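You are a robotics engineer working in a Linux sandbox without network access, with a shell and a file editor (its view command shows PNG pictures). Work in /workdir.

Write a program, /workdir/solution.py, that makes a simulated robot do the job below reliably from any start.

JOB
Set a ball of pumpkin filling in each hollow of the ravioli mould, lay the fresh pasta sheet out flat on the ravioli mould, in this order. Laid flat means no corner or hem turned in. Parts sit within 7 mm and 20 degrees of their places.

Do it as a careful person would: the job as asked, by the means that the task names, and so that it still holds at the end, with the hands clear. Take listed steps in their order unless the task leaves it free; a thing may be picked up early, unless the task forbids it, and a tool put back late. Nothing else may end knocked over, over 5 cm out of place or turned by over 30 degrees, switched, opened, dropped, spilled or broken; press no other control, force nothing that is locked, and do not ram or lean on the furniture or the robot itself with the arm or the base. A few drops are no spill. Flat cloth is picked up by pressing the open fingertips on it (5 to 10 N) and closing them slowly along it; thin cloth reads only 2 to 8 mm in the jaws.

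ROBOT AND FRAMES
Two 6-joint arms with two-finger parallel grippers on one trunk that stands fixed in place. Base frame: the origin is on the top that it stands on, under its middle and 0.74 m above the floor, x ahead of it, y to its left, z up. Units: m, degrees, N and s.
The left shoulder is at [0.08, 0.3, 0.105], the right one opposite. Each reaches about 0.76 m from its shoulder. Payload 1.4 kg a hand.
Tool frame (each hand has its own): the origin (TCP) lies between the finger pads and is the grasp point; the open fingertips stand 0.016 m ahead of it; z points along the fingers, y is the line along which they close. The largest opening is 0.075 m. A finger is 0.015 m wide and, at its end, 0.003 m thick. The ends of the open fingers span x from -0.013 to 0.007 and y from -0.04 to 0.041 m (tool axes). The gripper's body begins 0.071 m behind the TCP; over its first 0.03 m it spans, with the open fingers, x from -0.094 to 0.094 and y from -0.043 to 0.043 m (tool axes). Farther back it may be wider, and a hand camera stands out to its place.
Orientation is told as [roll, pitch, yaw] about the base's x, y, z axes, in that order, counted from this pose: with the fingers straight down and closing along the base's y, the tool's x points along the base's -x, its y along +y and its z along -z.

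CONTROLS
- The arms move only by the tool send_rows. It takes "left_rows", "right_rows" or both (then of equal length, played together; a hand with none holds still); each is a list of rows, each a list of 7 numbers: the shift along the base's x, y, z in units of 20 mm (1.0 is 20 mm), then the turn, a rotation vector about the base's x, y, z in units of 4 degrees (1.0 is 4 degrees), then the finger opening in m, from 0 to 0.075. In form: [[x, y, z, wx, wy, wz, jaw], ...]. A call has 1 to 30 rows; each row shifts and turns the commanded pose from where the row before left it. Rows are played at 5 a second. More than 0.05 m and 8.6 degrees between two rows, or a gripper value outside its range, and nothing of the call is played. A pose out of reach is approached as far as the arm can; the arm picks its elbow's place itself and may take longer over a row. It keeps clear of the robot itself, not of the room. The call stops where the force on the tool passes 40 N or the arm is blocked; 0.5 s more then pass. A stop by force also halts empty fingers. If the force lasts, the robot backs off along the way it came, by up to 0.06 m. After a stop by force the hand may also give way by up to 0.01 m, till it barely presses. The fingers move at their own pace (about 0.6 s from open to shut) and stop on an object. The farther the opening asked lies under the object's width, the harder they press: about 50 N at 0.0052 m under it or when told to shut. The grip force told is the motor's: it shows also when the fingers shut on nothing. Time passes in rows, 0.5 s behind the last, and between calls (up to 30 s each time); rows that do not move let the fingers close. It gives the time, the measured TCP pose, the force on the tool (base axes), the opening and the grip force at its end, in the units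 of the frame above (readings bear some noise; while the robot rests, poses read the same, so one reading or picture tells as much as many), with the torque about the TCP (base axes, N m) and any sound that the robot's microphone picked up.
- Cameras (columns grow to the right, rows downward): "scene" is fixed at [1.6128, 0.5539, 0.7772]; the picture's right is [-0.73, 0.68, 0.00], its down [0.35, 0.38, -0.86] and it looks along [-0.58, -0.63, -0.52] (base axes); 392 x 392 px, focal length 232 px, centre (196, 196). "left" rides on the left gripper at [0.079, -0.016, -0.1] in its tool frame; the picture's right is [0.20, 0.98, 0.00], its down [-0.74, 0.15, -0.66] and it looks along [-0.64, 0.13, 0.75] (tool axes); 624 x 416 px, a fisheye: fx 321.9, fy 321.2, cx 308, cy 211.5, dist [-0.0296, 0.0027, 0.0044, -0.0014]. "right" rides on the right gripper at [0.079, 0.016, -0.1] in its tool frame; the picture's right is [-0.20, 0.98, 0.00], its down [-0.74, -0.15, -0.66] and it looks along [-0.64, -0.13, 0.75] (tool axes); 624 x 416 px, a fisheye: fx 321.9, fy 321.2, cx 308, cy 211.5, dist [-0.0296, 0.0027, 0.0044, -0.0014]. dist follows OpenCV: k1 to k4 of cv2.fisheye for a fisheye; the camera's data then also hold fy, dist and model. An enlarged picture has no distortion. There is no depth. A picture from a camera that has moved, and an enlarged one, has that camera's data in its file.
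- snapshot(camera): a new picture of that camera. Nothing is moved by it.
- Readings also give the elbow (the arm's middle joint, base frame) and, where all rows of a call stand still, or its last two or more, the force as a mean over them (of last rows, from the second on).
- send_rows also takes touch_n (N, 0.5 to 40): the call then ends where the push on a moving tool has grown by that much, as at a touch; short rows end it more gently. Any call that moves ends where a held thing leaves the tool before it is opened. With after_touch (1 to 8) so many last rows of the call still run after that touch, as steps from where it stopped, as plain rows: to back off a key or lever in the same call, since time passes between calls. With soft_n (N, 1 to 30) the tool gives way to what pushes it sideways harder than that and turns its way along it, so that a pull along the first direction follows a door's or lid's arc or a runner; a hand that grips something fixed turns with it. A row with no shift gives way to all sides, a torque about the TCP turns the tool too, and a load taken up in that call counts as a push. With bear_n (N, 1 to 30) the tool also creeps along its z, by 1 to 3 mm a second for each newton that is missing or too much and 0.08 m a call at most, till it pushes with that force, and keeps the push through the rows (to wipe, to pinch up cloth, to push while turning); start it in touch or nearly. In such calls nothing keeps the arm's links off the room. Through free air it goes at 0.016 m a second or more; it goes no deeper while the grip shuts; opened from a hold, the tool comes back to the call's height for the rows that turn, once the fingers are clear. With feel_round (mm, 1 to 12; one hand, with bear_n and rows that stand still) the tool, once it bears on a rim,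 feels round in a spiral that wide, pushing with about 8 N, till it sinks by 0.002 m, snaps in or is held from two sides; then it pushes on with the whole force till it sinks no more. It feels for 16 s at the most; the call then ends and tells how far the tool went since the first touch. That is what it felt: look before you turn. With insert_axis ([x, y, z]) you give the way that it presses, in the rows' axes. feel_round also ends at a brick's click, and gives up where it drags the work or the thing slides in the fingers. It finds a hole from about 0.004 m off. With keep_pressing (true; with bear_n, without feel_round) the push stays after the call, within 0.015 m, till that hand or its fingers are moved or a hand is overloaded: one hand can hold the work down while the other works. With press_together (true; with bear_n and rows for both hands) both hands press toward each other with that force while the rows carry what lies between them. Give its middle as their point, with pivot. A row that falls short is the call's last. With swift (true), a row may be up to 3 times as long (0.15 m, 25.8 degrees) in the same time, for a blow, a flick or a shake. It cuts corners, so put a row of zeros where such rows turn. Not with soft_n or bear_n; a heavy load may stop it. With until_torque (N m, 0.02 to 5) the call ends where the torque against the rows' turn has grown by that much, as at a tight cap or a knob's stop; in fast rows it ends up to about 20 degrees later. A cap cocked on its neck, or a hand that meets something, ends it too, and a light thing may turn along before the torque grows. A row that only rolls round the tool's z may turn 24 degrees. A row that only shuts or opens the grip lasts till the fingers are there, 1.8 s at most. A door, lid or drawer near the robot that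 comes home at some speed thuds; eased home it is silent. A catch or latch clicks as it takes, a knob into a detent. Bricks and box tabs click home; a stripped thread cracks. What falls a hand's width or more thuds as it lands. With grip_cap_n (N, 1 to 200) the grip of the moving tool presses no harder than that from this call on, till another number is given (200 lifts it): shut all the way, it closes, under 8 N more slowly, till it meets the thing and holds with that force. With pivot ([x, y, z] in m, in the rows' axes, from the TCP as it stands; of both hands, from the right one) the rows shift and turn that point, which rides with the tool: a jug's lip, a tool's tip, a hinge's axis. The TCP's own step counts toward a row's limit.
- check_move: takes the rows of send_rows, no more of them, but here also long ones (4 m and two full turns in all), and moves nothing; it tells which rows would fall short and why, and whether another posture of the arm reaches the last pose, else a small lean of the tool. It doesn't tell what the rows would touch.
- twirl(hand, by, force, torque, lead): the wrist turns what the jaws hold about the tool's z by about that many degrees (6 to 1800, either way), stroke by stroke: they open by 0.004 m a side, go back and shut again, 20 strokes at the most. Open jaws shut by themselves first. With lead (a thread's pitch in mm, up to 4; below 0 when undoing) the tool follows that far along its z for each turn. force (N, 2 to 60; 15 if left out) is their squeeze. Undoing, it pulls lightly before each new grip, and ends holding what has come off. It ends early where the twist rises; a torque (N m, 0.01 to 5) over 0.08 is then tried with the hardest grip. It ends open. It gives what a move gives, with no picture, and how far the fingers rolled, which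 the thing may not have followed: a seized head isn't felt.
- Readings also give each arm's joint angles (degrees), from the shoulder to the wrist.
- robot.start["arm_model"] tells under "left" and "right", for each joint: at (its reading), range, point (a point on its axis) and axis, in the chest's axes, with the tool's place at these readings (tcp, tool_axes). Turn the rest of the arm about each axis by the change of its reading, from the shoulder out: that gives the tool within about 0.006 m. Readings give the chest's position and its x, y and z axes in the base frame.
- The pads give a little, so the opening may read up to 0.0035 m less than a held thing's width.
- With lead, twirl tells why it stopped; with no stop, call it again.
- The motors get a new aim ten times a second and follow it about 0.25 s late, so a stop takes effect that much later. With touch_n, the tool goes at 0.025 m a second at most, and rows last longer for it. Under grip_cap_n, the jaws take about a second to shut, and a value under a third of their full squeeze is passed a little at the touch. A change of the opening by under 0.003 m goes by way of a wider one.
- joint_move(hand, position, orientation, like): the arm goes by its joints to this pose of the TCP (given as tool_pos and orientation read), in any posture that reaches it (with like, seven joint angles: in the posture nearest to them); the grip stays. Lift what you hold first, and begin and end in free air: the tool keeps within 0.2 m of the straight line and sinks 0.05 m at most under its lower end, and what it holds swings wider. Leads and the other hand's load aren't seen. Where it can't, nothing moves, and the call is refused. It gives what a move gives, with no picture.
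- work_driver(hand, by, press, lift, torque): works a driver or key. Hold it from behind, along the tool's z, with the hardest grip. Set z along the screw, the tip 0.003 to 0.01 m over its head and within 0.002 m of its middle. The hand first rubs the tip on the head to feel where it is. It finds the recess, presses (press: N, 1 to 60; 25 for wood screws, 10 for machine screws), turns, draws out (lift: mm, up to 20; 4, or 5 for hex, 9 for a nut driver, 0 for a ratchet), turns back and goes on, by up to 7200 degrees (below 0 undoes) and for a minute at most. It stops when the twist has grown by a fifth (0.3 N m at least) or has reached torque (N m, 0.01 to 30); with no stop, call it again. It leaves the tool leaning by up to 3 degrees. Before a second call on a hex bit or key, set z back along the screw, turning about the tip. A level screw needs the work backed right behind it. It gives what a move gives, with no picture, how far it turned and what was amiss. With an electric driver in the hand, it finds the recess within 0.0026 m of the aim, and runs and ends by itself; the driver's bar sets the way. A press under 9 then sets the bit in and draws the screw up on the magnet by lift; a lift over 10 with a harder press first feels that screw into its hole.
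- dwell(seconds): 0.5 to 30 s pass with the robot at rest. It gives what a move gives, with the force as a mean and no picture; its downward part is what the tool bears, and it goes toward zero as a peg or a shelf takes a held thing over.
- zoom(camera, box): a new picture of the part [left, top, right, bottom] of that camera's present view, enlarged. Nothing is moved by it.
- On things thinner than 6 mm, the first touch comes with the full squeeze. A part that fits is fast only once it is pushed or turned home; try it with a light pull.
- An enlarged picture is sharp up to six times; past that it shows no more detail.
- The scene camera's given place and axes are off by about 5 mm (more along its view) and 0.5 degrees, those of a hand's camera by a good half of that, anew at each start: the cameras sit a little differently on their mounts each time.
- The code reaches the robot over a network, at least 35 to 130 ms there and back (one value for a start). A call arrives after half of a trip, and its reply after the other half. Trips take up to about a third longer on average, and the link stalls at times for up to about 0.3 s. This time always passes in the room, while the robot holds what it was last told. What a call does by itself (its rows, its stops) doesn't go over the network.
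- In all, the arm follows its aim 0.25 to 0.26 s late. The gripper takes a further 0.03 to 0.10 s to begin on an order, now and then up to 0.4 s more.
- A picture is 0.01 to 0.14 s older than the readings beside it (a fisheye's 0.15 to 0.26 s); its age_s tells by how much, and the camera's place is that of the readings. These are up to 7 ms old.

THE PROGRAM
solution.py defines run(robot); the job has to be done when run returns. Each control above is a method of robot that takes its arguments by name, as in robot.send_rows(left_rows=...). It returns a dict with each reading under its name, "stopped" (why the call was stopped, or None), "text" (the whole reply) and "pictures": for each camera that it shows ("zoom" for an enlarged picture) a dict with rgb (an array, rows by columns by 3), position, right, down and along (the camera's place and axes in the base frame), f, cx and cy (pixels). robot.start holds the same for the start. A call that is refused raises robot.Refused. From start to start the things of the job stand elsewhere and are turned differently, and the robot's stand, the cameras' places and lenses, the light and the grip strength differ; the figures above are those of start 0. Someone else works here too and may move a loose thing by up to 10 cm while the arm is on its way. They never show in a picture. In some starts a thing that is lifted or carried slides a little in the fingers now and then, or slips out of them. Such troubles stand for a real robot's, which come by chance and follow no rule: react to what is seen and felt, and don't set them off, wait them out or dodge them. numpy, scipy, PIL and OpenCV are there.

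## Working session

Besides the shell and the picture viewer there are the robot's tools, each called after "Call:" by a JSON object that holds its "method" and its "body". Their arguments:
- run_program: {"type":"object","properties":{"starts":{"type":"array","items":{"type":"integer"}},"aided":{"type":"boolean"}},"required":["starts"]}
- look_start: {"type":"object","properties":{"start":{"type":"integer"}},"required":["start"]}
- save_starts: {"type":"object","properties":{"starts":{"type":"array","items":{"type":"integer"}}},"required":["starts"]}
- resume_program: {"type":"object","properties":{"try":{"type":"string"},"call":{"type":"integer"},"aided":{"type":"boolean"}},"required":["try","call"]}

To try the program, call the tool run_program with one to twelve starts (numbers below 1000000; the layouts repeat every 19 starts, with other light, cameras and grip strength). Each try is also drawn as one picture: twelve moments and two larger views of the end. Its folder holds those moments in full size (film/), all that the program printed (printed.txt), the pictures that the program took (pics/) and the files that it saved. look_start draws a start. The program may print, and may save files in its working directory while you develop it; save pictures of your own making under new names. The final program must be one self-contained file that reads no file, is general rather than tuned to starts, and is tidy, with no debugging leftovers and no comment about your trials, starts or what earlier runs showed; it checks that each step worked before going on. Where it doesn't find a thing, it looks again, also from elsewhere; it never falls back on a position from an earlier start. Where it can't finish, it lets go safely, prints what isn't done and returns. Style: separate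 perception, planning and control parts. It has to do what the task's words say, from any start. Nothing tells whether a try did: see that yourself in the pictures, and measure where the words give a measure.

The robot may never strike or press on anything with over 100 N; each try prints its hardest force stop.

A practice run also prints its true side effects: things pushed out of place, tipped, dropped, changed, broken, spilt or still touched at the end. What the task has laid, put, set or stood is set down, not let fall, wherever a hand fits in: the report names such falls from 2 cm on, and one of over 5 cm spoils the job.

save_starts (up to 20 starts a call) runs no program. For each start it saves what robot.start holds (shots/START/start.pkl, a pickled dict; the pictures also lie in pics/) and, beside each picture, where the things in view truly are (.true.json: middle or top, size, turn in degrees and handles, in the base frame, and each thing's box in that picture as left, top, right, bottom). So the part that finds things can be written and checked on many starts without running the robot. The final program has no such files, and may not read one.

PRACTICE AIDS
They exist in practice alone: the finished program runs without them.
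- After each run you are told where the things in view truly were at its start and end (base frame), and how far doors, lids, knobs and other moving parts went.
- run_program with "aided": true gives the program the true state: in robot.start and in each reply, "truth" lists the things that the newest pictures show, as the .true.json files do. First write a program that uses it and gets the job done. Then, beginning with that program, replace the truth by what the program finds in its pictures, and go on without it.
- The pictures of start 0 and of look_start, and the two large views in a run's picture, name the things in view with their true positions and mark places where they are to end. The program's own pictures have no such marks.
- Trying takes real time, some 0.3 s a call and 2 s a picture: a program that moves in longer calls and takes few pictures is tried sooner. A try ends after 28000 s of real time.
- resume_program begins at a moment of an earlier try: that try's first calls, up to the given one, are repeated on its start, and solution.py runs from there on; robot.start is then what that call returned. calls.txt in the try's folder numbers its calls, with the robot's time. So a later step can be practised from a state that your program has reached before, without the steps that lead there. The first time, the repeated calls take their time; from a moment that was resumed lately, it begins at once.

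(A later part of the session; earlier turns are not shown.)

View /workdir/pics/m.png

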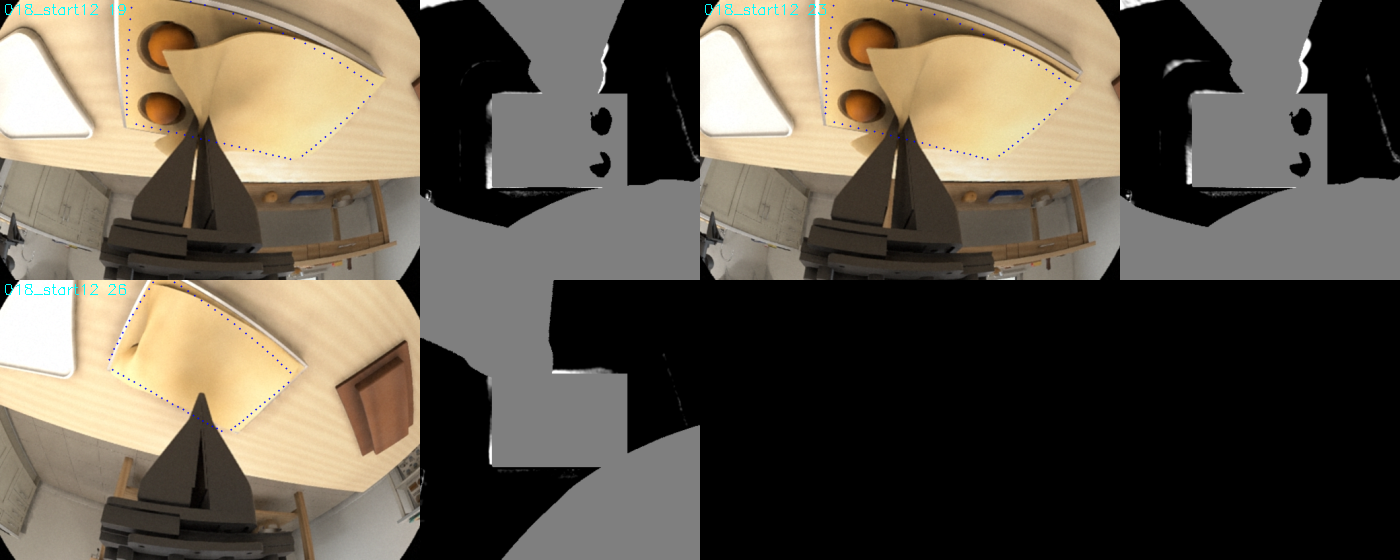

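```bash
cd /workdir; ls; ls src dev runs; wc -l src/*.py; cat src/a_common.py src/b_view.py src/c_ball.py
```

```text
dev
pics
runs
shots
solution.py
src
start0
dev:
balls.py
build.sh
cam.py
e1.py
e2.py
e3.py
e4.py
kin.py
ld.py
lib0.py
mont.py
src_v1
sub.py
t1.py
t2.py
t3.py
t4.py
t5.py
tail.py
x1.py
x2.py
x3.py
xl.py
xs.py

runs:
002_start1
003_start0
003_start9
004_start0
005_start0
006_start4
007_start5
008_start1
008_start12
008_start13
008_start14
008_start6
008_start8
009_start1
009_start13
010_start0
010_start10
010_start12
010_start15
010_start2
010_start8
011_start0
011_start10
011_start4
011_start5
011_start7
011_start8
012_start9
013_start0
014_start12
014_start14
014_start4
014_start9
015_start4
016_start4
017_start12
017_start9
018_start12
019_start9

src:
a_common.py
b_view.py
c_ball.py
d_mould.py
e_sheet.py
f_cover.py
m_plan.py
n_plan_sheet.py
p_arm.py
q_search.py
r_fill.py
s_cover.py
z_run.py
  131 src/a_common.py
  192 src/b_view.py
   84 src/c_ball.py
   87 src/d_mould.py
  184 src/e_sheet.py
   51 src/f_cover.py
  164 src/m_plan.py
   94 src/n_plan_sheet.py
  144 src/p_arm.py
  120 src/q_search.py
  169 src/r_fill.py
  185 src/s_cover.py
   10 src/z_run.py
 1615 total
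"""Fill a ravioli mould with balls of filling and cover it with the pasta sheet.

Perception finds the things in pictures, planning turns them into hand poses,
control moves the hands and checks each step. Lengths are in metres and angles
in degrees, unless a name or a comment says otherwise.
"""
import contextlib
import copy
from dataclasses import dataclass

import cv2
import numpy as np
from scipy import ndimage
from scipy.optimize import least_squares
from scipy.spatial.transform import Rotation

# ------------------------------------------------------------------ sizes

BALL_RADIUS = 0.0152
BALL_HEIGHT = 0.018          # of its middle, on the platter
SEAT_HEIGHT = 0.021          # of its middle, in a hollow
MOULD_TOP = 0.026
LINING = np.array([0.096, 0.066])          # half sizes of the dough in the mould
HOLLOW_RADIUS = 0.021
HOLLOWS = np.array([[x, y, 0.0] for x in (-0.062, 0.0, 0.062) for y in (-0.031, 0.031)])
MOULD = np.array([0.1, 0.07])
PLATE = np.array([0.115, 0.075])           # the pasta board is a plate with a raised block on it
PLATE_TOP = 0.008
BLOCK = np.array([0.105, 0.047])
BLOCK_TOP = 0.028
SHEET = np.array([0.095, 0.065])
SHEET_THICKNESS = 0.0014
FINGER_REACH = 0.016         # fingertips ahead of the TCP
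FINGERTIP = np.array([0.0058, 0.0016, FINGER_REACH])    # its corner that the camera sees, jaws shut
FULL_OPENING = 0.075
CAMERA = np.array([0.079, 0.0, -0.1])       # a hand's camera, in tool axes
CLEAR_SIGHT = np.array([-0.47, 0.0, 0.88])  # the middle of what it sees past the fingers

UP = np.array([0.0, 0.0, 1.0])
FINGERS_DOWN = np.diag([-1.0, 1.0, -1.0])


# --------------------------------------------------------------- geometry

def turn(vector):
    """Rotation matrix of a rotation vector in radians."""
    return cv2.Rodrigues(np.asarray(vector, float))[0]


def turn_of(rotation):
    """Rotation vector, in radians, of a rotation matrix."""
    return Rotation.from_matrix(rotation).as_rotvec()


def about_z(angle):
    return turn([0.0, 0.0, np.radians(angle)])


def attitude(roll, pitch, yaw):
    """Tool axes for an orientation as the robot tells it."""
    return Rotation.from_euler('xyz', [roll, pitch, yaw], degrees=True).as_matrix() @ FINGERS_DOWN


def heading(vector):
    return float(np.degrees(np.arctan2(vector[1], vector[0])))


def direction(angle):
    return about_z(angle)[:, 0]


def wrap(angle, period=360.0):
    return (angle + period / 2) % period - period / 2


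def at_height(point, z):
    return np.array([point[0], point[1], z])


def flat_distance(a, b):
    return float(np.hypot(a[0] - b[0], a[1] - b[1]))


def unit(vectors):
    return vectors / np.linalg.norm(vectors, axis=-1, keepdims=True)


def outside(points, half):
    """How far points lie outside a rectangle round the origin; below zero inside it."""
    beyond = np.abs(np.asarray(points)[..., :2]) - half
    return np.linalg.norm(np.maximum(beyond, 0), axis=-1) + np.minimum(beyond.max(-1), 0)


def grid(half, spacing):
    """Level points all over a rectangle round the origin."""
    x, y = (np.arange(-int(h / spacing), int(h / spacing) + 1) * spacing for h in half)
    return np.array([[a, b, 0.0] for a in x for b in y])


@dataclass
class Pose:
    """Place and axes of a thing or a tool."""
    p: np.ndarray
    R: np.ndarray

    @property
    def yaw(self):
        return heading(self.R[:, 0])

    def world(self, points):
        return np.asarray(points) @ self.R.T + self.p

    def local(self, points):
        return (np.asarray(points) - self.p) @ self.R

    def nudged(self, step):
        """Shifted by step[:3] and turned by step[3:] (radians) about its own origin."""
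        return Pose(self.p + step[:3], turn(step[3:]) @ self.R)

    def slid(self, step):
        """Shifted by step[:2] on its level and turned by step[2] (radians) about the upright."""
        return self.nudged(np.array([step[0], step[1], 0.0, 0.0, 0.0, step[2]]))

    def shifted(self, offset):
        return Pose(self.p + offset, self.R)

    def facing(self, yaw):
        """The same pose of a thing that is alike end for end, its x axis nearer to a yaw."""
        return self if abs(wrap(self.yaw - yaw)) <= 90 else Pose(self.p, self.R @ about_z(180))


# ============================================================= PERCEPTION

class View:
    """A picture with the camera that took it."""

    def __init__(self, picture):
        self.rgb = cv2.GaussianBlur(picture['rgb'].astype(np.float32), (0, 0), 0.6)
        axes = np.array([picture['right'], picture['down'], picture['along']], float).T
        self.camera = Pose(np.array(picture['position'], float), Rotation.from_matrix(axes).as_matrix())
        self.focal = np.array([picture['f'], picture.get('fy', picture['f'])], float)
        self.centre = np.array([picture['cx'], picture['cy']], float) - 0.5
        self.fisheye = tuple(picture['dist']) if picture.get('model') == 'fisheye' else None
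        self.usable = np.ones(self.rgb.shape[:2], np.float32)

    def _bend(self, angle):
        k, square = self.fisheye, angle * angle
        return 1 + square * (k[0] + square * (k[1] + square * (k[2] + square * k[3])))

    def project(self, points):
        c = self.camera.local(points)
        if self.fisheye is None:
            scale = 1 / np.maximum(c[..., 2], 1e-6)
        else:
            radius = np.hypot(c[..., 0], c[..., 1]) + 1e-12
            angle = np.minimum(np.arctan2(radius, c[..., 2]), 1.4)
            scale = angle * self._bend(angle) / radius
        return self.centre + self.focal * c[..., :2] * scale[..., None]

    def rays(self, pixels):
        xy = (np.asarray(pixels, float) - self.centre) / self.focal
        if self.fisheye is None:
            z = np.ones(xy.shape[:-1])
        else:
            bent = np.linalg.norm(xy, axis=-1) + 1e-12
            angle = bent
            for _ in range(4):
                angle = bent / self._bend(angle)
            z = bent / np.tan(angle)
        return unit(np.concatenate([xy, z[..., None]], -1)) @ self.camera.R.T

    def on_level(self, pixels, z):
        rays = self.rays(pixels)
        reach = (z - self.camera.p[2]) / np.minimum(rays[..., 2], -1e-3)
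        return self.camera.p + rays * reach[..., None]

    def middle(self):
        """The point of the table in the middle of the picture."""
        return self.on_level(np.array(self.usable.shape[::-1]) / 2, 0.0)

    def read(self, pixels, image=None):
        """Values at a 2-D array of pixel places, and whether each can be used."""
        pixels = pixels.astype(np.float32)
        u, v = pixels[..., 0], pixels[..., 1]
        values = cv2.remap(self.rgb if image is None else image, u, v, cv2.INTER_LINEAR)
        return values, cv2.remap(self.usable, u, v, cv2.INTER_LINEAR) > 0.99

    def from_above(self, centre, half, z, cell):
        """The level z round a centre as a map: its points, colours and where it is seen."""
        steps = np.arange(-half, half + cell / 2, cell)
        x, y = np.meshgrid(centre[0] + steps, centre[1] + steps)
        points = np.dstack([x, y, np.full_like(x, z)])
        return (points, *self.read(self.project(points)))

    def without(self, mask):
        """The same view with some pixels left out of use."""
        view = copy.copy(self)
        view.usable = self.usable * ~mask
        return view

    def raised(self, height):
        """The same view from a camera that is in truth so much higher."""
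        view = copy.copy(self)
        view.camera = self.camera.shifted(height * UP)
        return view

    def covered_by(self, points):
        """The pixels inside the convex outline of some points."""
        mask = np.zeros(self.usable.shape, np.uint8)
        pixels = np.round(np.clip(self.project(points), -5000, 5000)).astype(np.int32)
        cv2.fillConvexPoly(mask, cv2.convexHull(pixels), 1)
        return mask > 0


def hand_view(picture, read_tool, tool, opening, mount):
    """A hand camera's view as from the true tool pose, its mount corrected and the fingers masked."""
    view = View(picture)
    view.camera = Pose(tool.world(read_tool.local(view.camera.p) + mount), tool.R @ read_tool.R.T @ view.camera.R)
    rows, columns = np.indices(view.usable.shape)
    view.usable[np.hypot(columns - view.centre[0], rows - view.centre[1]) > 335] = 0
    sections = ((0.0175, 0.007, 0.005), (-0.02, 0.013, 0.013), (-0.058, 0.021, 0.027))
    for side in (-1, 1):
        finger = [[x, side * (opening / 2 + y), z] for z, width, thickness in sections
                  for x in (-width, width) for y in (-0.001, thickness)]
        view.usable[view.covered_by(tool.world(finger))] = 0
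    view.usable[int(view.project(tool.world([0.02, 0.0, -0.056]))[1]):] = 0
    return view


def fingertip_pixel(view, expected):
    """The topmost point of the dark finger near a pixel, or None where its background is dark too."""
    u, v = np.round(expected).astype(int)
    fine = 4
    window = cv2.resize(view.rgb[v - 22:v + 26, u - 26:u + 27].max(-1), None, fx=fine, fy=fine,
                        interpolation=cv2.INTER_CUBIC)
    dark = np.percentile(window, 3)
    labels, _ = ndimage.label(window < (dark + np.median(window[:16 * fine])) / 2)
    sizes = np.bincount(labels[-1], minlength=2)
    rows, columns = np.nonzero(labels == 1 + sizes[1:].argmax())
    if len(rows) == 0 or rows.min() < 5 * fine:
        return None
    top = rows.min()
    tip = rows < top + 3 * fine
    behind = window[top - 5 * fine:top - 3 * fine, int(columns[tip].mean())].min()
    if behind < 2 * dark or not 13 < tip.sum() / fine ** 2 < 23:
        return None
    return np.array([u - 26 + (columns[tip].mean() + 0.5) / fine - 0.5, v - 22 + top / fine - 0.5])


def mount_error(picture, tool, opening):
    """How far a hand camera is from its given place (tool axes), told by the open fingertips."""
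    view = View(picture)
    tips = tool.world([(FINGERTIP + [0, opening / 2, 0]) * [1, side, 1] for side in (-1, 1)])
    seen = [fingertip_pixel(view, pixel) for pixel in view.project(tips)]
    if any(pixel is None for pixel in seen):
        return None
    fit = least_squares(lambda shift: (view.project(tips - tool.R @ shift) - seen).ravel(),
                        np.zeros(3), x_scale=0.001)
    return fit.x if np.abs(fit.fun).max() < 1.2 and np.linalg.norm(fit.x) < 0.02 else None


def find_edges(view, pixels, normals, reach, image=None):
    """Slide each pixel along its normal to the strongest edge within reach.

    With an image, an edge is a rise in it; without, any change of colour.
    Gives the new pixels and each edge's strength.
    """
    steps = np.arange(-reach - 1, reach + 1.25, 0.5)
    values, seen = view.read(pixels[:, None] + steps[None, :, None] * normals[:, None], image)
    slope = values[:, 3:] - values[:, :-3]
    if image is None:
        slope = np.linalg.norm(slope, axis=-1) / (values[..., 0].max(1, keepdims=True) + 20)
    slope = np.where(seen[:, 3:] & seen[:, :-3], slope, np.nan)
    peak = 1 + np.nan_to_num(slope[:, 1:-1], nan=-1e6).argmax(1)
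    before, top, after = (slope[np.arange(len(peak)), peak + k] for k in (-1, 0, 1))
    good = (top >= before) & (top >= after) & (seen.mean(1) > 0.6)
    fraction = np.nan_to_num(0.5 * (after - before) / (2 * top - before - after + 1e-6))
    offset = steps[peak] + 0.75 + 0.5 * np.clip(fraction, -1, 1)
    return pixels + offset[:, None] * normals, np.where(good, top, 0)


def rectangle_outline(half, spacing):
    """Points along a rectangle's sides, with their outward normals."""
    points, normals = [], []
    for axis in (0, 1):
        along = np.arange(spacing / 2, half[1 - axis] - 0.004, spacing)
        for sign in (-1, 1):
            for place in np.r_[-along[::-1], along]:
                point, normal = np.zeros(3), np.zeros(3)
                point[axis], point[1 - axis], normal[axis] = sign * half[axis], place, sign
                points.append(point)
                normals.append(normal)
    return np.array(points), np.array(normals)


def image_normals(view, points, normals):
    """Pixels of level outline points, and the outline's outward normals in the picture."""
    pixels = view.project(points)
    tangents = unit(view.project(points + 0.001 * np.cross(UP, normals)) - pixels)
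    across = tangents[:, ::-1] * [1, -1]
    outward = view.project(points + 0.001 * normals) - pixels
    return pixels, across * np.sign((across * outward).sum(1))[:, None]


def window_mean(values, seen, window):
    """Mean of the seen values in a window round each cell of a map, and the share that is seen."""
    kernel = (window / window.sum()).astype(np.float32)
    share = cv2.filter2D(seen.astype(np.float32), -1, kernel, borderType=cv2.BORDER_CONSTANT)
    total = cv2.filter2D(values * seen, -1, kernel, borderType=cv2.BORDER_CONSTANT)
    return total / np.maximum(share, 1e-3), share


def best_poses(scores, yaws, points, centre, half, least, count):
    """The level poses at the peaks of maps of scores, one map for each yaw; best first."""
    best, best_yaw = scores.max(0), yaws[scores.argmax(0)]
    best[np.abs(points - centre)[..., :2].max(-1) > half] = 0
    poses = []
    while len(poses) < count and best.max() >= least:
        at = np.unravel_index(best.argmax(), best.shape)
        poses.append(Pose(points[at], about_z(best_yaw[at])))
        best[np.linalg.norm(points - points[at], axis=-1) < 0.025] = 0
    return poses

# ------------------------------------------------------------------ balls

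def filling_mask(view):
    red, green, blue = np.moveaxis(cv2.GaussianBlur(view.rgb, (0, 0), 0.8), -1, 0)
    orange = (blue < 0.56 * green) & (blue < 0.36 * red) & (green < 0.74 * red) & (red > 45)
    return ndimage.binary_opening(ndimage.binary_fill_holes(orange))


def ring_pixels(view, axis, angle, count=48):
    """Pixels on a cone round a line of sight, with their outward normals."""
    first = unit(np.cross(axis, view.camera.R[:, 0]))
    around = np.linspace(0, 2 * np.pi, count, endpoint=False)[:, None]
    spokes = np.cos(around) * first + np.sin(around) * np.cross(axis, first)
    pixels = view.project(view.camera.p + axis + np.tan(angle) * spokes)
    return pixels, unit(pixels - view.project(view.camera.p + axis))


def fit_cone(rays, axis, angle, pixel):
    """The axis and half angle of the cone on which most rays lie, and which do."""
    def misses(x):
        return (np.arccos(np.clip(rays @ unit(turn(x[:3]) @ axis), -1, 1)) - x[3]) / pixel

    fit = least_squares(lambda x: np.r_[misses(x), x[:3] @ axis / pixel], np.r_[0, 0, 0, angle],
                        loss='cauchy', f_scale=0.8, x_scale=pixel)
    return turn(fit.x[:3]) @ axis, fit.x[3], np.abs(misses(fit.x)) < 1.3


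@dataclass
class Ball:
    p: np.ndarray          # its middle, placed along the line of sight by its apparent size
    sight: np.ndarray      # that line's direction
    whole: float           # the share of its outline that was seen

    def on_level(self, z):
        return self.p + self.sight * (z - self.p[2]) / min(self.sight[2], -1e-3)


def find_balls(view):
    """Every round orange thing in a view, taken to be a ball."""
    labels, count = ndimage.label(filling_mask(view))
    pixel = 1 / view.focal[0]
    balls = []
    for index, box in enumerate(ndimage.find_objects(labels), 1):
        blob = np.pad(labels[box] == index, 1)
        if blob.sum() < 20:
            continue
        depth = ndimage.distance_transform_edt(blob)
        smallest = max(2.5, 0.55 * depth.max())
        while True:
            row, column = np.unravel_index(depth.argmax(), depth.shape)
            radius = depth[row, column]
            if radius < smallest:
                break
            rows, columns = np.indices(depth.shape)
            depth[np.hypot(rows - row, columns - column) < 1.6 * radius] = 0
            axis = view.rays([box[1].start + column - 1, box[0].start + row - 1])
            ball = fit_ball(view, axis, (radius + 0.5) * pixel)
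            if ball is not None and all(ball.sight @ other.sight < np.cos(radius * pixel) for other in balls):
                balls.append(ball)
    return balls


def fit_ball(view, axis, angle):
    pixel = 1 / view.focal[0]
    for reach in (max(3.0, 0.3 * angle / pixel), max(2.0, 0.12 * angle / pixel), 2.0):
        pixels, normals = ring_pixels(view, axis, angle)
        found, strength = find_edges(view, pixels, normals, round(reach))
        good = strength > 0.06
        if good.sum() < 12:
            return None
        axis, angle, inside = fit_cone(view.rays(found[good]), axis, angle, pixel)
        if not 2 * pixel < angle < 0.4:
            return None
    if inside.sum() < 14:
        return None
    return Ball(view.camera.p + axis * BALL_RADIUS / np.sin(angle), axis, inside.sum() / len(pixels))


def ball_near(view, point):
    """The ball whose middle is expected near a point, or None."""
    towards = point - view.camera.p
    ball = fit_ball(view, unit(towards), BALL_RADIUS / np.linalg.norm(towards))
    return ball if ball is not None and np.linalg.norm(ball.p - point) < 0.014 else None
```

```bash
cd /workdir; cat src/d_mould.py src/e_sheet.py src/f_cover.py
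```

```text
# ------------------------------------------------------------------ mould

def ring_mean(values, seen, inner, outer, cell):
    """Mean of the seen values in a ring round each cell of a map, and the share that is seen."""
    steps = np.arange(-int(outer / cell), int(outer / cell) + 1) * cell
    distance = np.hypot(*np.meshgrid(steps, steps))
    return window_mean(values, seen, (distance >= inner) & (distance <= outer))


def mould_guesses(view, centre, half, yaws, count):
    """Level poses at which a map shows six dark discs in a field of dough, best first."""
    cell = 0.003
    points, colours, seen = view.from_above(centre, half + 0.12, MOULD_TOP, cell)
    green, blue = colours[..., 1] + 10, colours[..., 2] + 10
    disc, disc_seen = ring_mean(green, seen, 0, 0.017, cell)
    ring, ring_seen = ring_mean(green, seen, 0.023, 0.029, cell)
    spread = np.sqrt(np.maximum(ring_mean(green ** 2, seen, 0.023, 0.029, cell)[0] - ring ** 2, 0))
    yellow = 1 - ring_mean(blue, seen, 0.023, 0.029, cell)[0] / (ring + 1)
    hollow = np.clip((ring - disc - 0.7 * spread) / (ring + 1), -0.05, 0.2) * np.clip(yellow / 0.08 - 1.5, 0, 1)
    hollow = np.where((disc_seen > 0.35) & (ring_seen > 0.35), hollow, 0.02).astype(np.float32)
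    hollow = cv2.GaussianBlur(cv2.dilate(hollow, np.ones((3, 3))), (0, 0), 1.0)

    def shifted(offset):
        move = np.float32([[1, 0, -offset[0] / cell], [0, 1, -offset[1] / cell]])
        return cv2.warpAffine(hollow, move, hollow.shape[::-1], borderValue=0.02)

    scores = np.array([sum(shifted(o) for o in HOLLOWS @ about_z(yaw).T) for yaw in yaws])
    return best_poses(scores, yaws, points, centre, half, 0.3, count)


def fit_mould(view, pose, tilt_spread):
    """Refine a mould's pose on the edges of its hollows and lining; gives it and its support."""
    spokes = np.array([direction(angle) for angle in range(0, 360, 12)])
    border, border_normals = rectangle_outline(LINING, 0.006)
    model = np.vstack([(HOLLOWS[:, None] + HOLLOW_RADIUS * spokes).reshape(-1, 3), border])
    outward = np.vstack([np.tile(spokes, (len(HOLLOWS), 1)), border_normals])
    parts = np.r_[np.repeat(np.arange(6), len(spokes)), 8 + border_normals @ [1, 2, 0]].astype(int)
    rims = parts < 6
    scale = view.focal[0] / np.linalg.norm(pose.p - view.camera.p)
    around = cv2.dilate(view.rgb[..., 0], np.ones((9, 9)))
    around = cv2.GaussianBlur(around, (0, 0), 6) + 20
    light, grey = (view.rgb @ np.float32(mix) / around for mix in ((0.5, 0.5, 0), (-0.6, -0.4, 1)))
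    for reach in (0.007, 0.005, 0.003, 0.002, 0.0015):
        pixels, normals = image_normals(view, pose.world(model), outward @ pose.R.T)
        reach = max(2, round(reach * scale))
        found, strength = np.zeros_like(pixels), np.zeros(len(pixels))
        found[rims], strength[rims] = find_edges(view, pixels[rims], normals[rims], reach, light)
        found[~rims], strength[~rims] = find_edges(view, pixels[~rims], normals[~rims], reach, grey)
        good = strength > 0.03
        if good.sum() < 40:
            return pose, 0.0

        def misses(step, start=pose):
            moved = start.nudged(step)
            edges = ((view.project(moved.world(model[good])) - found[good]) * normals[good]).sum(1)
            level = np.r_[moved.R[:2, 2] / np.radians(tilt_spread), (moved.p[2] - MOULD_TOP) / (0.005 * tilt_spread)]
            return np.r_[edges, np.tile(level, 4) / 2]

        fit = least_squares(misses, np.zeros(6), loss='soft_l1', f_scale=0.6, x_scale=[0.001] * 3 + [0.01] * 3)
        pose = pose.nudged(fit.x)
    agrees = np.zeros(len(model), bool)
    agrees[good] = np.abs(fit.fun[:good.sum()]) < max(1.0, 0.0008 * scale)
    seen = view.read(pixels[None])[1][0]
    shares = [agrees[parts == part].sum() / (seen & (parts == part)).sum()
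              for part in np.unique(parts) if (seen & (parts == part)).sum() >= 10]
    if len(shares) < 4:
        return pose, 0.0
    return pose, float(np.mean(shares) - 0.12 * sum(share < 0.25 for share in shares) - 0.015 * (10 - len(shares)))


def find_mould(view, centre, half, yaw=None, tilt_spread=3.0):
    """The pose of the middle of the mould's top, within half of a centre and near a yaw if given."""
    yaws = np.arange(0, 180, 4) if yaw is None else yaw + np.arange(-9, 10, 3)
    guesses = mould_guesses(view, centre, half, yaws, 1 if half < 0.03 else 5)
    bare = view.without(ndimage.binary_dilation(filling_mask(view), iterations=2))
    pose, support = max((fit_mould(bare, guess, tilt_spread) for guess in guesses),
                        key=lambda fit: fit[1], default=(None, 0))
    return pose if support > 0.55 else None


def filled_hollows(view, mould):
    """For each hollow, whether a ball is seen in it, and whether the hollow is in sight."""
    tops = view.project(mould.world(HOLLOWS + [0, 0, 0.002]))
    filling = cv2.blur(filling_mask(view).astype(np.float32), (5, 5))
    covered, seen = (values[0] for values in view.read(tops[None], filling))
    return covered > 0.5, seen


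# -------------------------------------------------------- sheet and board

@dataclass
class Support:
    """A raised level top that the sheet can lie on."""
    pose: Pose
    half: np.ndarray

    def overhang(self, points):
        return outside(self.pose.local(points), self.half)

    def outward(self, points):
        local = self.pose.local(points)
        beyond = np.sign(local) * np.maximum(np.abs(local) - np.r_[self.half, np.inf], 0)
        return unit(beyond + [1e-9, 0, 0]) @ self.pose.R.T


def drape(points, supports):
    """Where points of a flat sheet come to lie when it hangs from its supports down to the table."""
    overhangs = [0.0, 0.015, 0.025, 0.032, 0.043, 0.06]
    sag = [0.0, 0.02, 0.18, 0.43, 0.93, 1.0]
    pull = [0.0, 0.0, 0.0005, 0.002, 0.006, 0.007]
    result = points * [1, 1, 0]
    for support in supports:
        overhang = support.overhang(points)
        hung = points - support.outward(points) * np.interp(overhang, overhangs, pull)[:, None]
        hung[:, 2] = SHEET_THICKNESS + support.pose.p[2] * (1 - np.interp(overhang, overhangs, sag))
        result = np.where(hung[:, 2:] > result[:, 2:], hung, result)
    return result


def tints(view):
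    """How red and how yellow each pixel is, whatever its brightness."""
    red, green, blue = np.moveaxis(np.log(cv2.GaussianBlur(view.rgb, (0, 0), 0.9) + 4), -1, 0)
    return red - green, green - blue


def dough_image(view):
    """High on pasta, lower on the table and lowest on the board and the filling."""
    redness, yellowness = tints(view)
    too_red = np.clip(redness - 0.25, 0, np.where(yellowness > 0.55, 0.18, 0.08))
    return (np.minimum(yellowness, 0.55) - 2.5 * too_red).astype(np.float32)


def board_mask(view):
    redness, yellowness = tints(view)
    green = view.rgb[..., 1]
    wood = (redness > 0.25) & (yellowness < 0.55) & (green > 14) & (green < 0.7 * np.percentile(green, 90))
    return ndimage.binary_closing(ndimage.binary_opening(wood, iterations=2), iterations=2)


def band_mean(values, seen, centre, half, yaw, cell):
    """Mean of the seen values in a turned rectangle beside each cell of a map, and the share that is seen."""
    steps = np.arange(-int(0.15 / cell), int(0.15 / cell) + 1) * cell
    cells = np.dstack([*np.meshgrid(steps, steps), np.zeros((len(steps),) * 2)]) @ about_z(yaw)
    return window_mean(values, seen, outside(cells[..., :2] - centre, half) < 0)


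def sheet_guesses(view, dough, centre, half, yaws, count):
    """Flat poses at which a map shows a patch of dough of the sheet's size, best first."""
    cell, band = 0.005, 0.009
    points, _, seen = view.from_above(centre, half + 0.14, 0.02, cell)
    values = view.read(view.project(points), dough)[0]
    scores = []
    for yaw in yaws:
        core, core_seen = band_mean(values, seen, np.zeros(2), SHEET - 0.01, yaw, cell)
        score = np.where((core_seen > 0.4) & (core > 0.24), 0.0, -1.0)
        for normal in np.array([[1, 0], [-1, 0], [0, 1], [0, -1]]):
            size = np.where(normal, band, SHEET - 0.005)
            (inner, inner_seen), (outer, outer_seen) = (
                band_mean(values, seen, normal * (SHEET + side * (band + 0.004)), size, yaw, cell) for side in (-1, 1))
            step = np.minimum(inner, core + 0.02) - outer
            score += np.where(np.minimum(inner_seen, outer_seen) > 0.3, np.clip(step, -0.05, 0.14), 0.03)
        scores.append(score)
    return best_poses(np.array(scores), yaws, points, centre, half, 0.2, count)


def fit_sheet(view, dough, pose, supports, focus=None, height_spread=0.01):
    """Refine a sheet's flat pose on its outline, above all near a focus.

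    The camera's height may be off by about height_spread, which the sheet's apparent size tells.
    Gives the pose, its support, and the view from the camera's height so found.
    """
    model, outward = rectangle_outline(SHEET, 0.004)
    sides = (outward @ [1, 2, 0]).astype(int)
    scale, given = view.focal[0] / np.linalg.norm(pose.p - view.camera.p), view.camera.p[2]
    for reach in (0.018, 0.011, 0.006, 0.004):
        flat = pose.world(model)
        points = drape(flat, supports)
        pixels, normals = image_normals(view, points, outward @ pose.R.T)
        found, strength = find_edges(view, pixels, normals, max(2, round(reach * scale)), -dough)
        overhang = np.min([support.overhang(flat) for support in supports], 0)
        facing = ((outward @ pose.R.T) * (view.camera.p - points)).sum(1) > 0
        trust = np.interp(overhang, [0.012, 0.028], [1, 0]) * np.where(facing, 0.6, 0.85) + np.where(facing, 0.4, 0.15)
        if focus is not None:
            trust *= 0.1 + 1 / (1 + (np.linalg.norm((flat - focus)[:, :2], axis=1) / 0.085) ** 6)
        good = strength > 0.015
        if good.sum() < 25:
            return pose, 0.0, view
        rays = view.rays(found)
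        hit = view.on_level(found, points[:, 2]) + flat - points
        weight = trust * np.clip(-rays[:, 2], 0.2, 1) * good

        def misses(step, start=pose):
            moved = hit - rays * step[3] / np.minimum(rays[:, 2:], -0.1)
            return ((start.slid(step).local(moved) - model) * outward).sum(1)

        def residuals(step, lift=view.camera.p[2] - given):
            return np.r_[misses(step) * weight, 0.05 * step[:2], 0.005 * step[2],
                         np.full(4, (lift + step[3]) * 0.001 / height_spread)]

        fit = least_squares(residuals, np.zeros(4), loss='cauchy', f_scale=0.1 * reach + 0.0003,
                            x_scale=[0.001, 0.001, 0.01, 0.002])
        pose, view = pose.slid(fit.x), view.raised(fit.x[3])
    agrees = good & (np.abs(misses(fit.x)) * np.clip(-rays[:, 2], 0.2, 1) < 0.0035)
    seen = view.read(pixels[None])[1][0]
    if focus is not None:
        return pose, float(np.average(agrees, weights=seen * trust ** 2 + 1e-6)), view
    shares = [agrees[seen & (sides == side)].mean() for side in np.unique(sides) if (seen & (sides == side)).sum() > 7]
    return pose, float(np.mean(shares + [0.3] * (4 - len(shares)))), view


def fit_board(view, sheet, near=None):
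    """The top of the block of the board under or beside a sheet, from the board's silhouette; or None."""
    wood = board_mask(view) & (view.usable > 0)
    rows, columns = np.indices(wood.shape)
    pixels = np.dstack([columns, rows]).astype(float)
    middle = sheet.p if near is None else near.p
    distance = np.linalg.norm((view.on_level(pixels, 0.015) - middle)[..., :2], axis=-1)
    labels, count = ndimage.label(wood & (distance < 0.26))
    wood = np.isin(labels, [k for k in range(1, count + 1)
                            if distance[labels == k].min() < 0.13 and (labels == k).sum() > 30])
    border = wood & ~ndimage.binary_erosion(wood)
    if border.sum() < 40:
        return None
    every = max(1, border.sum() // 350)
    hidden = ndimage.binary_dilation(view.usable == 0, iterations=4, border_value=1)
    hidden |= view.covered_by(sheet.world(grid(SHEET + 0.008, 0.004)))
    free = ~hidden[border][::every]
    crossings = [(view.on_level(pixels[border][::every], z), half)
                 for z, half in ((0.0, PLATE), (PLATE_TOP, PLATE), (BLOCK_TOP - 0.001, BLOCK))]
    if free.sum() < 20:
        return None

    def misses(step, start):
        board = start.slid(step)
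        beyond = np.min([outside(board.local(points), half) for points, half in crossings], 0)
        return np.where(free, beyond, np.maximum(beyond, 0))

    centre = at_height((crossings[1][0].mean(0) + sheet.p) / 2, BLOCK_TOP)
    starts = [near] if near is not None else [Pose(centre, about_z(yaw)) for yaw in range(0, 180, 20)]
    fits = []
    for board in starts:
        for tolerance in (0.01, 0.002):
            fit = least_squares(misses, np.zeros(3), loss='soft_l1' if tolerance > 0.005 else 'cauchy',
                                f_scale=tolerance, x_scale=[0.001, 0.001, 0.01], args=(board,), max_nfev=30)
            board = board.slid(fit.x)
        fits.append((fit.cost, np.mean(np.abs(fit.fun[free]) < 0.005), board))
    _, agreeing, board = min(fits, key=lambda fit: fit[0])
    return board if agreeing > 0.6 else None


def find_sheet(view, centre, half, mould, yaw=None):
    """The flat pose of a sheet that is not on the mould, with its board's pose or None; None if there is no sheet."""
    view = view.without(view.covered_by(mould.world(grid(MOULD, 0.005))))
    dough = dough_image(view)
    yaws = np.arange(0, 180, 7.5) if yaw is None else yaw + np.arange(-37.5, 38, 7.5)
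    results = []
    for guess in sheet_guesses(view, dough, centre, half, yaws, 3):
        sheet, board, seen_from = fit_sheet(view, dough, guess, [Support(guess, SHEET + 0.1)])[0], None, view
        for _ in range(2):
            board = fit_board(seen_from, sheet, board)
            sheet, support, seen_from = fit_sheet(view, dough, sheet, supports_of(board, mould))
        results.append((support + 0.1 * (board is not None), sheet, board))
        if support > 0.75:
            break
    support, sheet, board = max(results, key=lambda result: result[0], default=(0, None, None))
    return (sheet, board) if support > 0.6 else None


def supports_of(board, mould):
    return [Support(mould, MOULD)] + ([] if board is None else [Support(board, BLOCK)])



# ------------------------------------------------- the sheet on the mould

LAID = SHEET - 0.002         # half sizes of the sheet as it lies over the balls


def cover_map(view, mould, cell):
    """A map, in the mould's axes, of where a sheet lies on or beside it: 1 for sheet, -1 for none, 0 if unknown.

    The sheet is of one colour with the lining, so there only a bare ball tells anything.
    """
    steps = np.arange(-0.2, 0.2 + cell / 2, cell)
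    cells = np.dstack([*np.meshgrid(steps, steps), np.zeros((len(steps),) * 2)])
    points = drape(mould.world(cells).reshape(-1, 3), [Support(mould, MOULD)]).reshape(cells.shape)
    pixels = view.project(points + (mould.world(cells)[..., 2:] - mould.p[2]) * UP)
    dough, seen = view.read(pixels, dough_image(view))
    ball = view.read(pixels, filling_mask(view).astype(np.float32))[0] > 0.5
    beyond = outside(cells, LINING)
    inner, outer = seen & (beyond < 0) & ~ball, seen & (beyond > 0.03) & (beyond < 0.08)
    if inner.sum() < 500 or outer.sum() < 500:
        return cells, np.zeros_like(dough)
    pasta = np.median(dough[inner])
    table = min(np.percentile(dough[outer], 60), pasta - 0.05)
    cover = np.clip((dough - (pasta + table) / 2) / (0.3 * (pasta - table)), -1, 1)
    return cells, (np.where(beyond > 0.001, cover, -1.0 * ball) * seen).astype(np.float32)


def sheet_on_mould(view, mould, grip=None):
    """The pose of a sheet on the mould, in the mould's axes, and the area that speaks for it.

    With a grip, its head is in the fingers there, on its middle line, and only its tail is looked at.
    """
    cell = 0.001
    cells, cover = cover_map(view, mould, cell)
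    if grip is not None:
        cover = cover * (cells[..., 0] < -0.035)
    window = tuple(int(round(2 * half / cell)) | 1 for half in LAID)
    best = -np.inf, None, 0.0
    for yaw in np.arange(-36, 36.1, 1.0):
        places = cells @ about_z(yaw).T
        pixels = ((places[..., :2] - cells[0, 0, :2]) / cell).astype(np.float32)
        turned = cv2.remap(cover, pixels[..., 0], pixels[..., 1], cv2.INTER_LINEAR)
        area = cv2.boxFilter(turned, -1, window, normalize=False, borderType=cv2.BORDER_CONSTANT) * cell ** 2
        score = area - 0.002 * np.linalg.norm(places, axis=-1) - 2e-6 * abs(yaw)
        if grip is not None:
            score -= 4 * (cells[..., 1] - (grip @ about_z(yaw))[1]) ** 2
        at = np.unravel_index(score.argmax(), score.shape)
        if score[at] > best[0]:
            best = score[at], Pose(places[at], about_z(yaw)), area[at]
    return best[1:]
```

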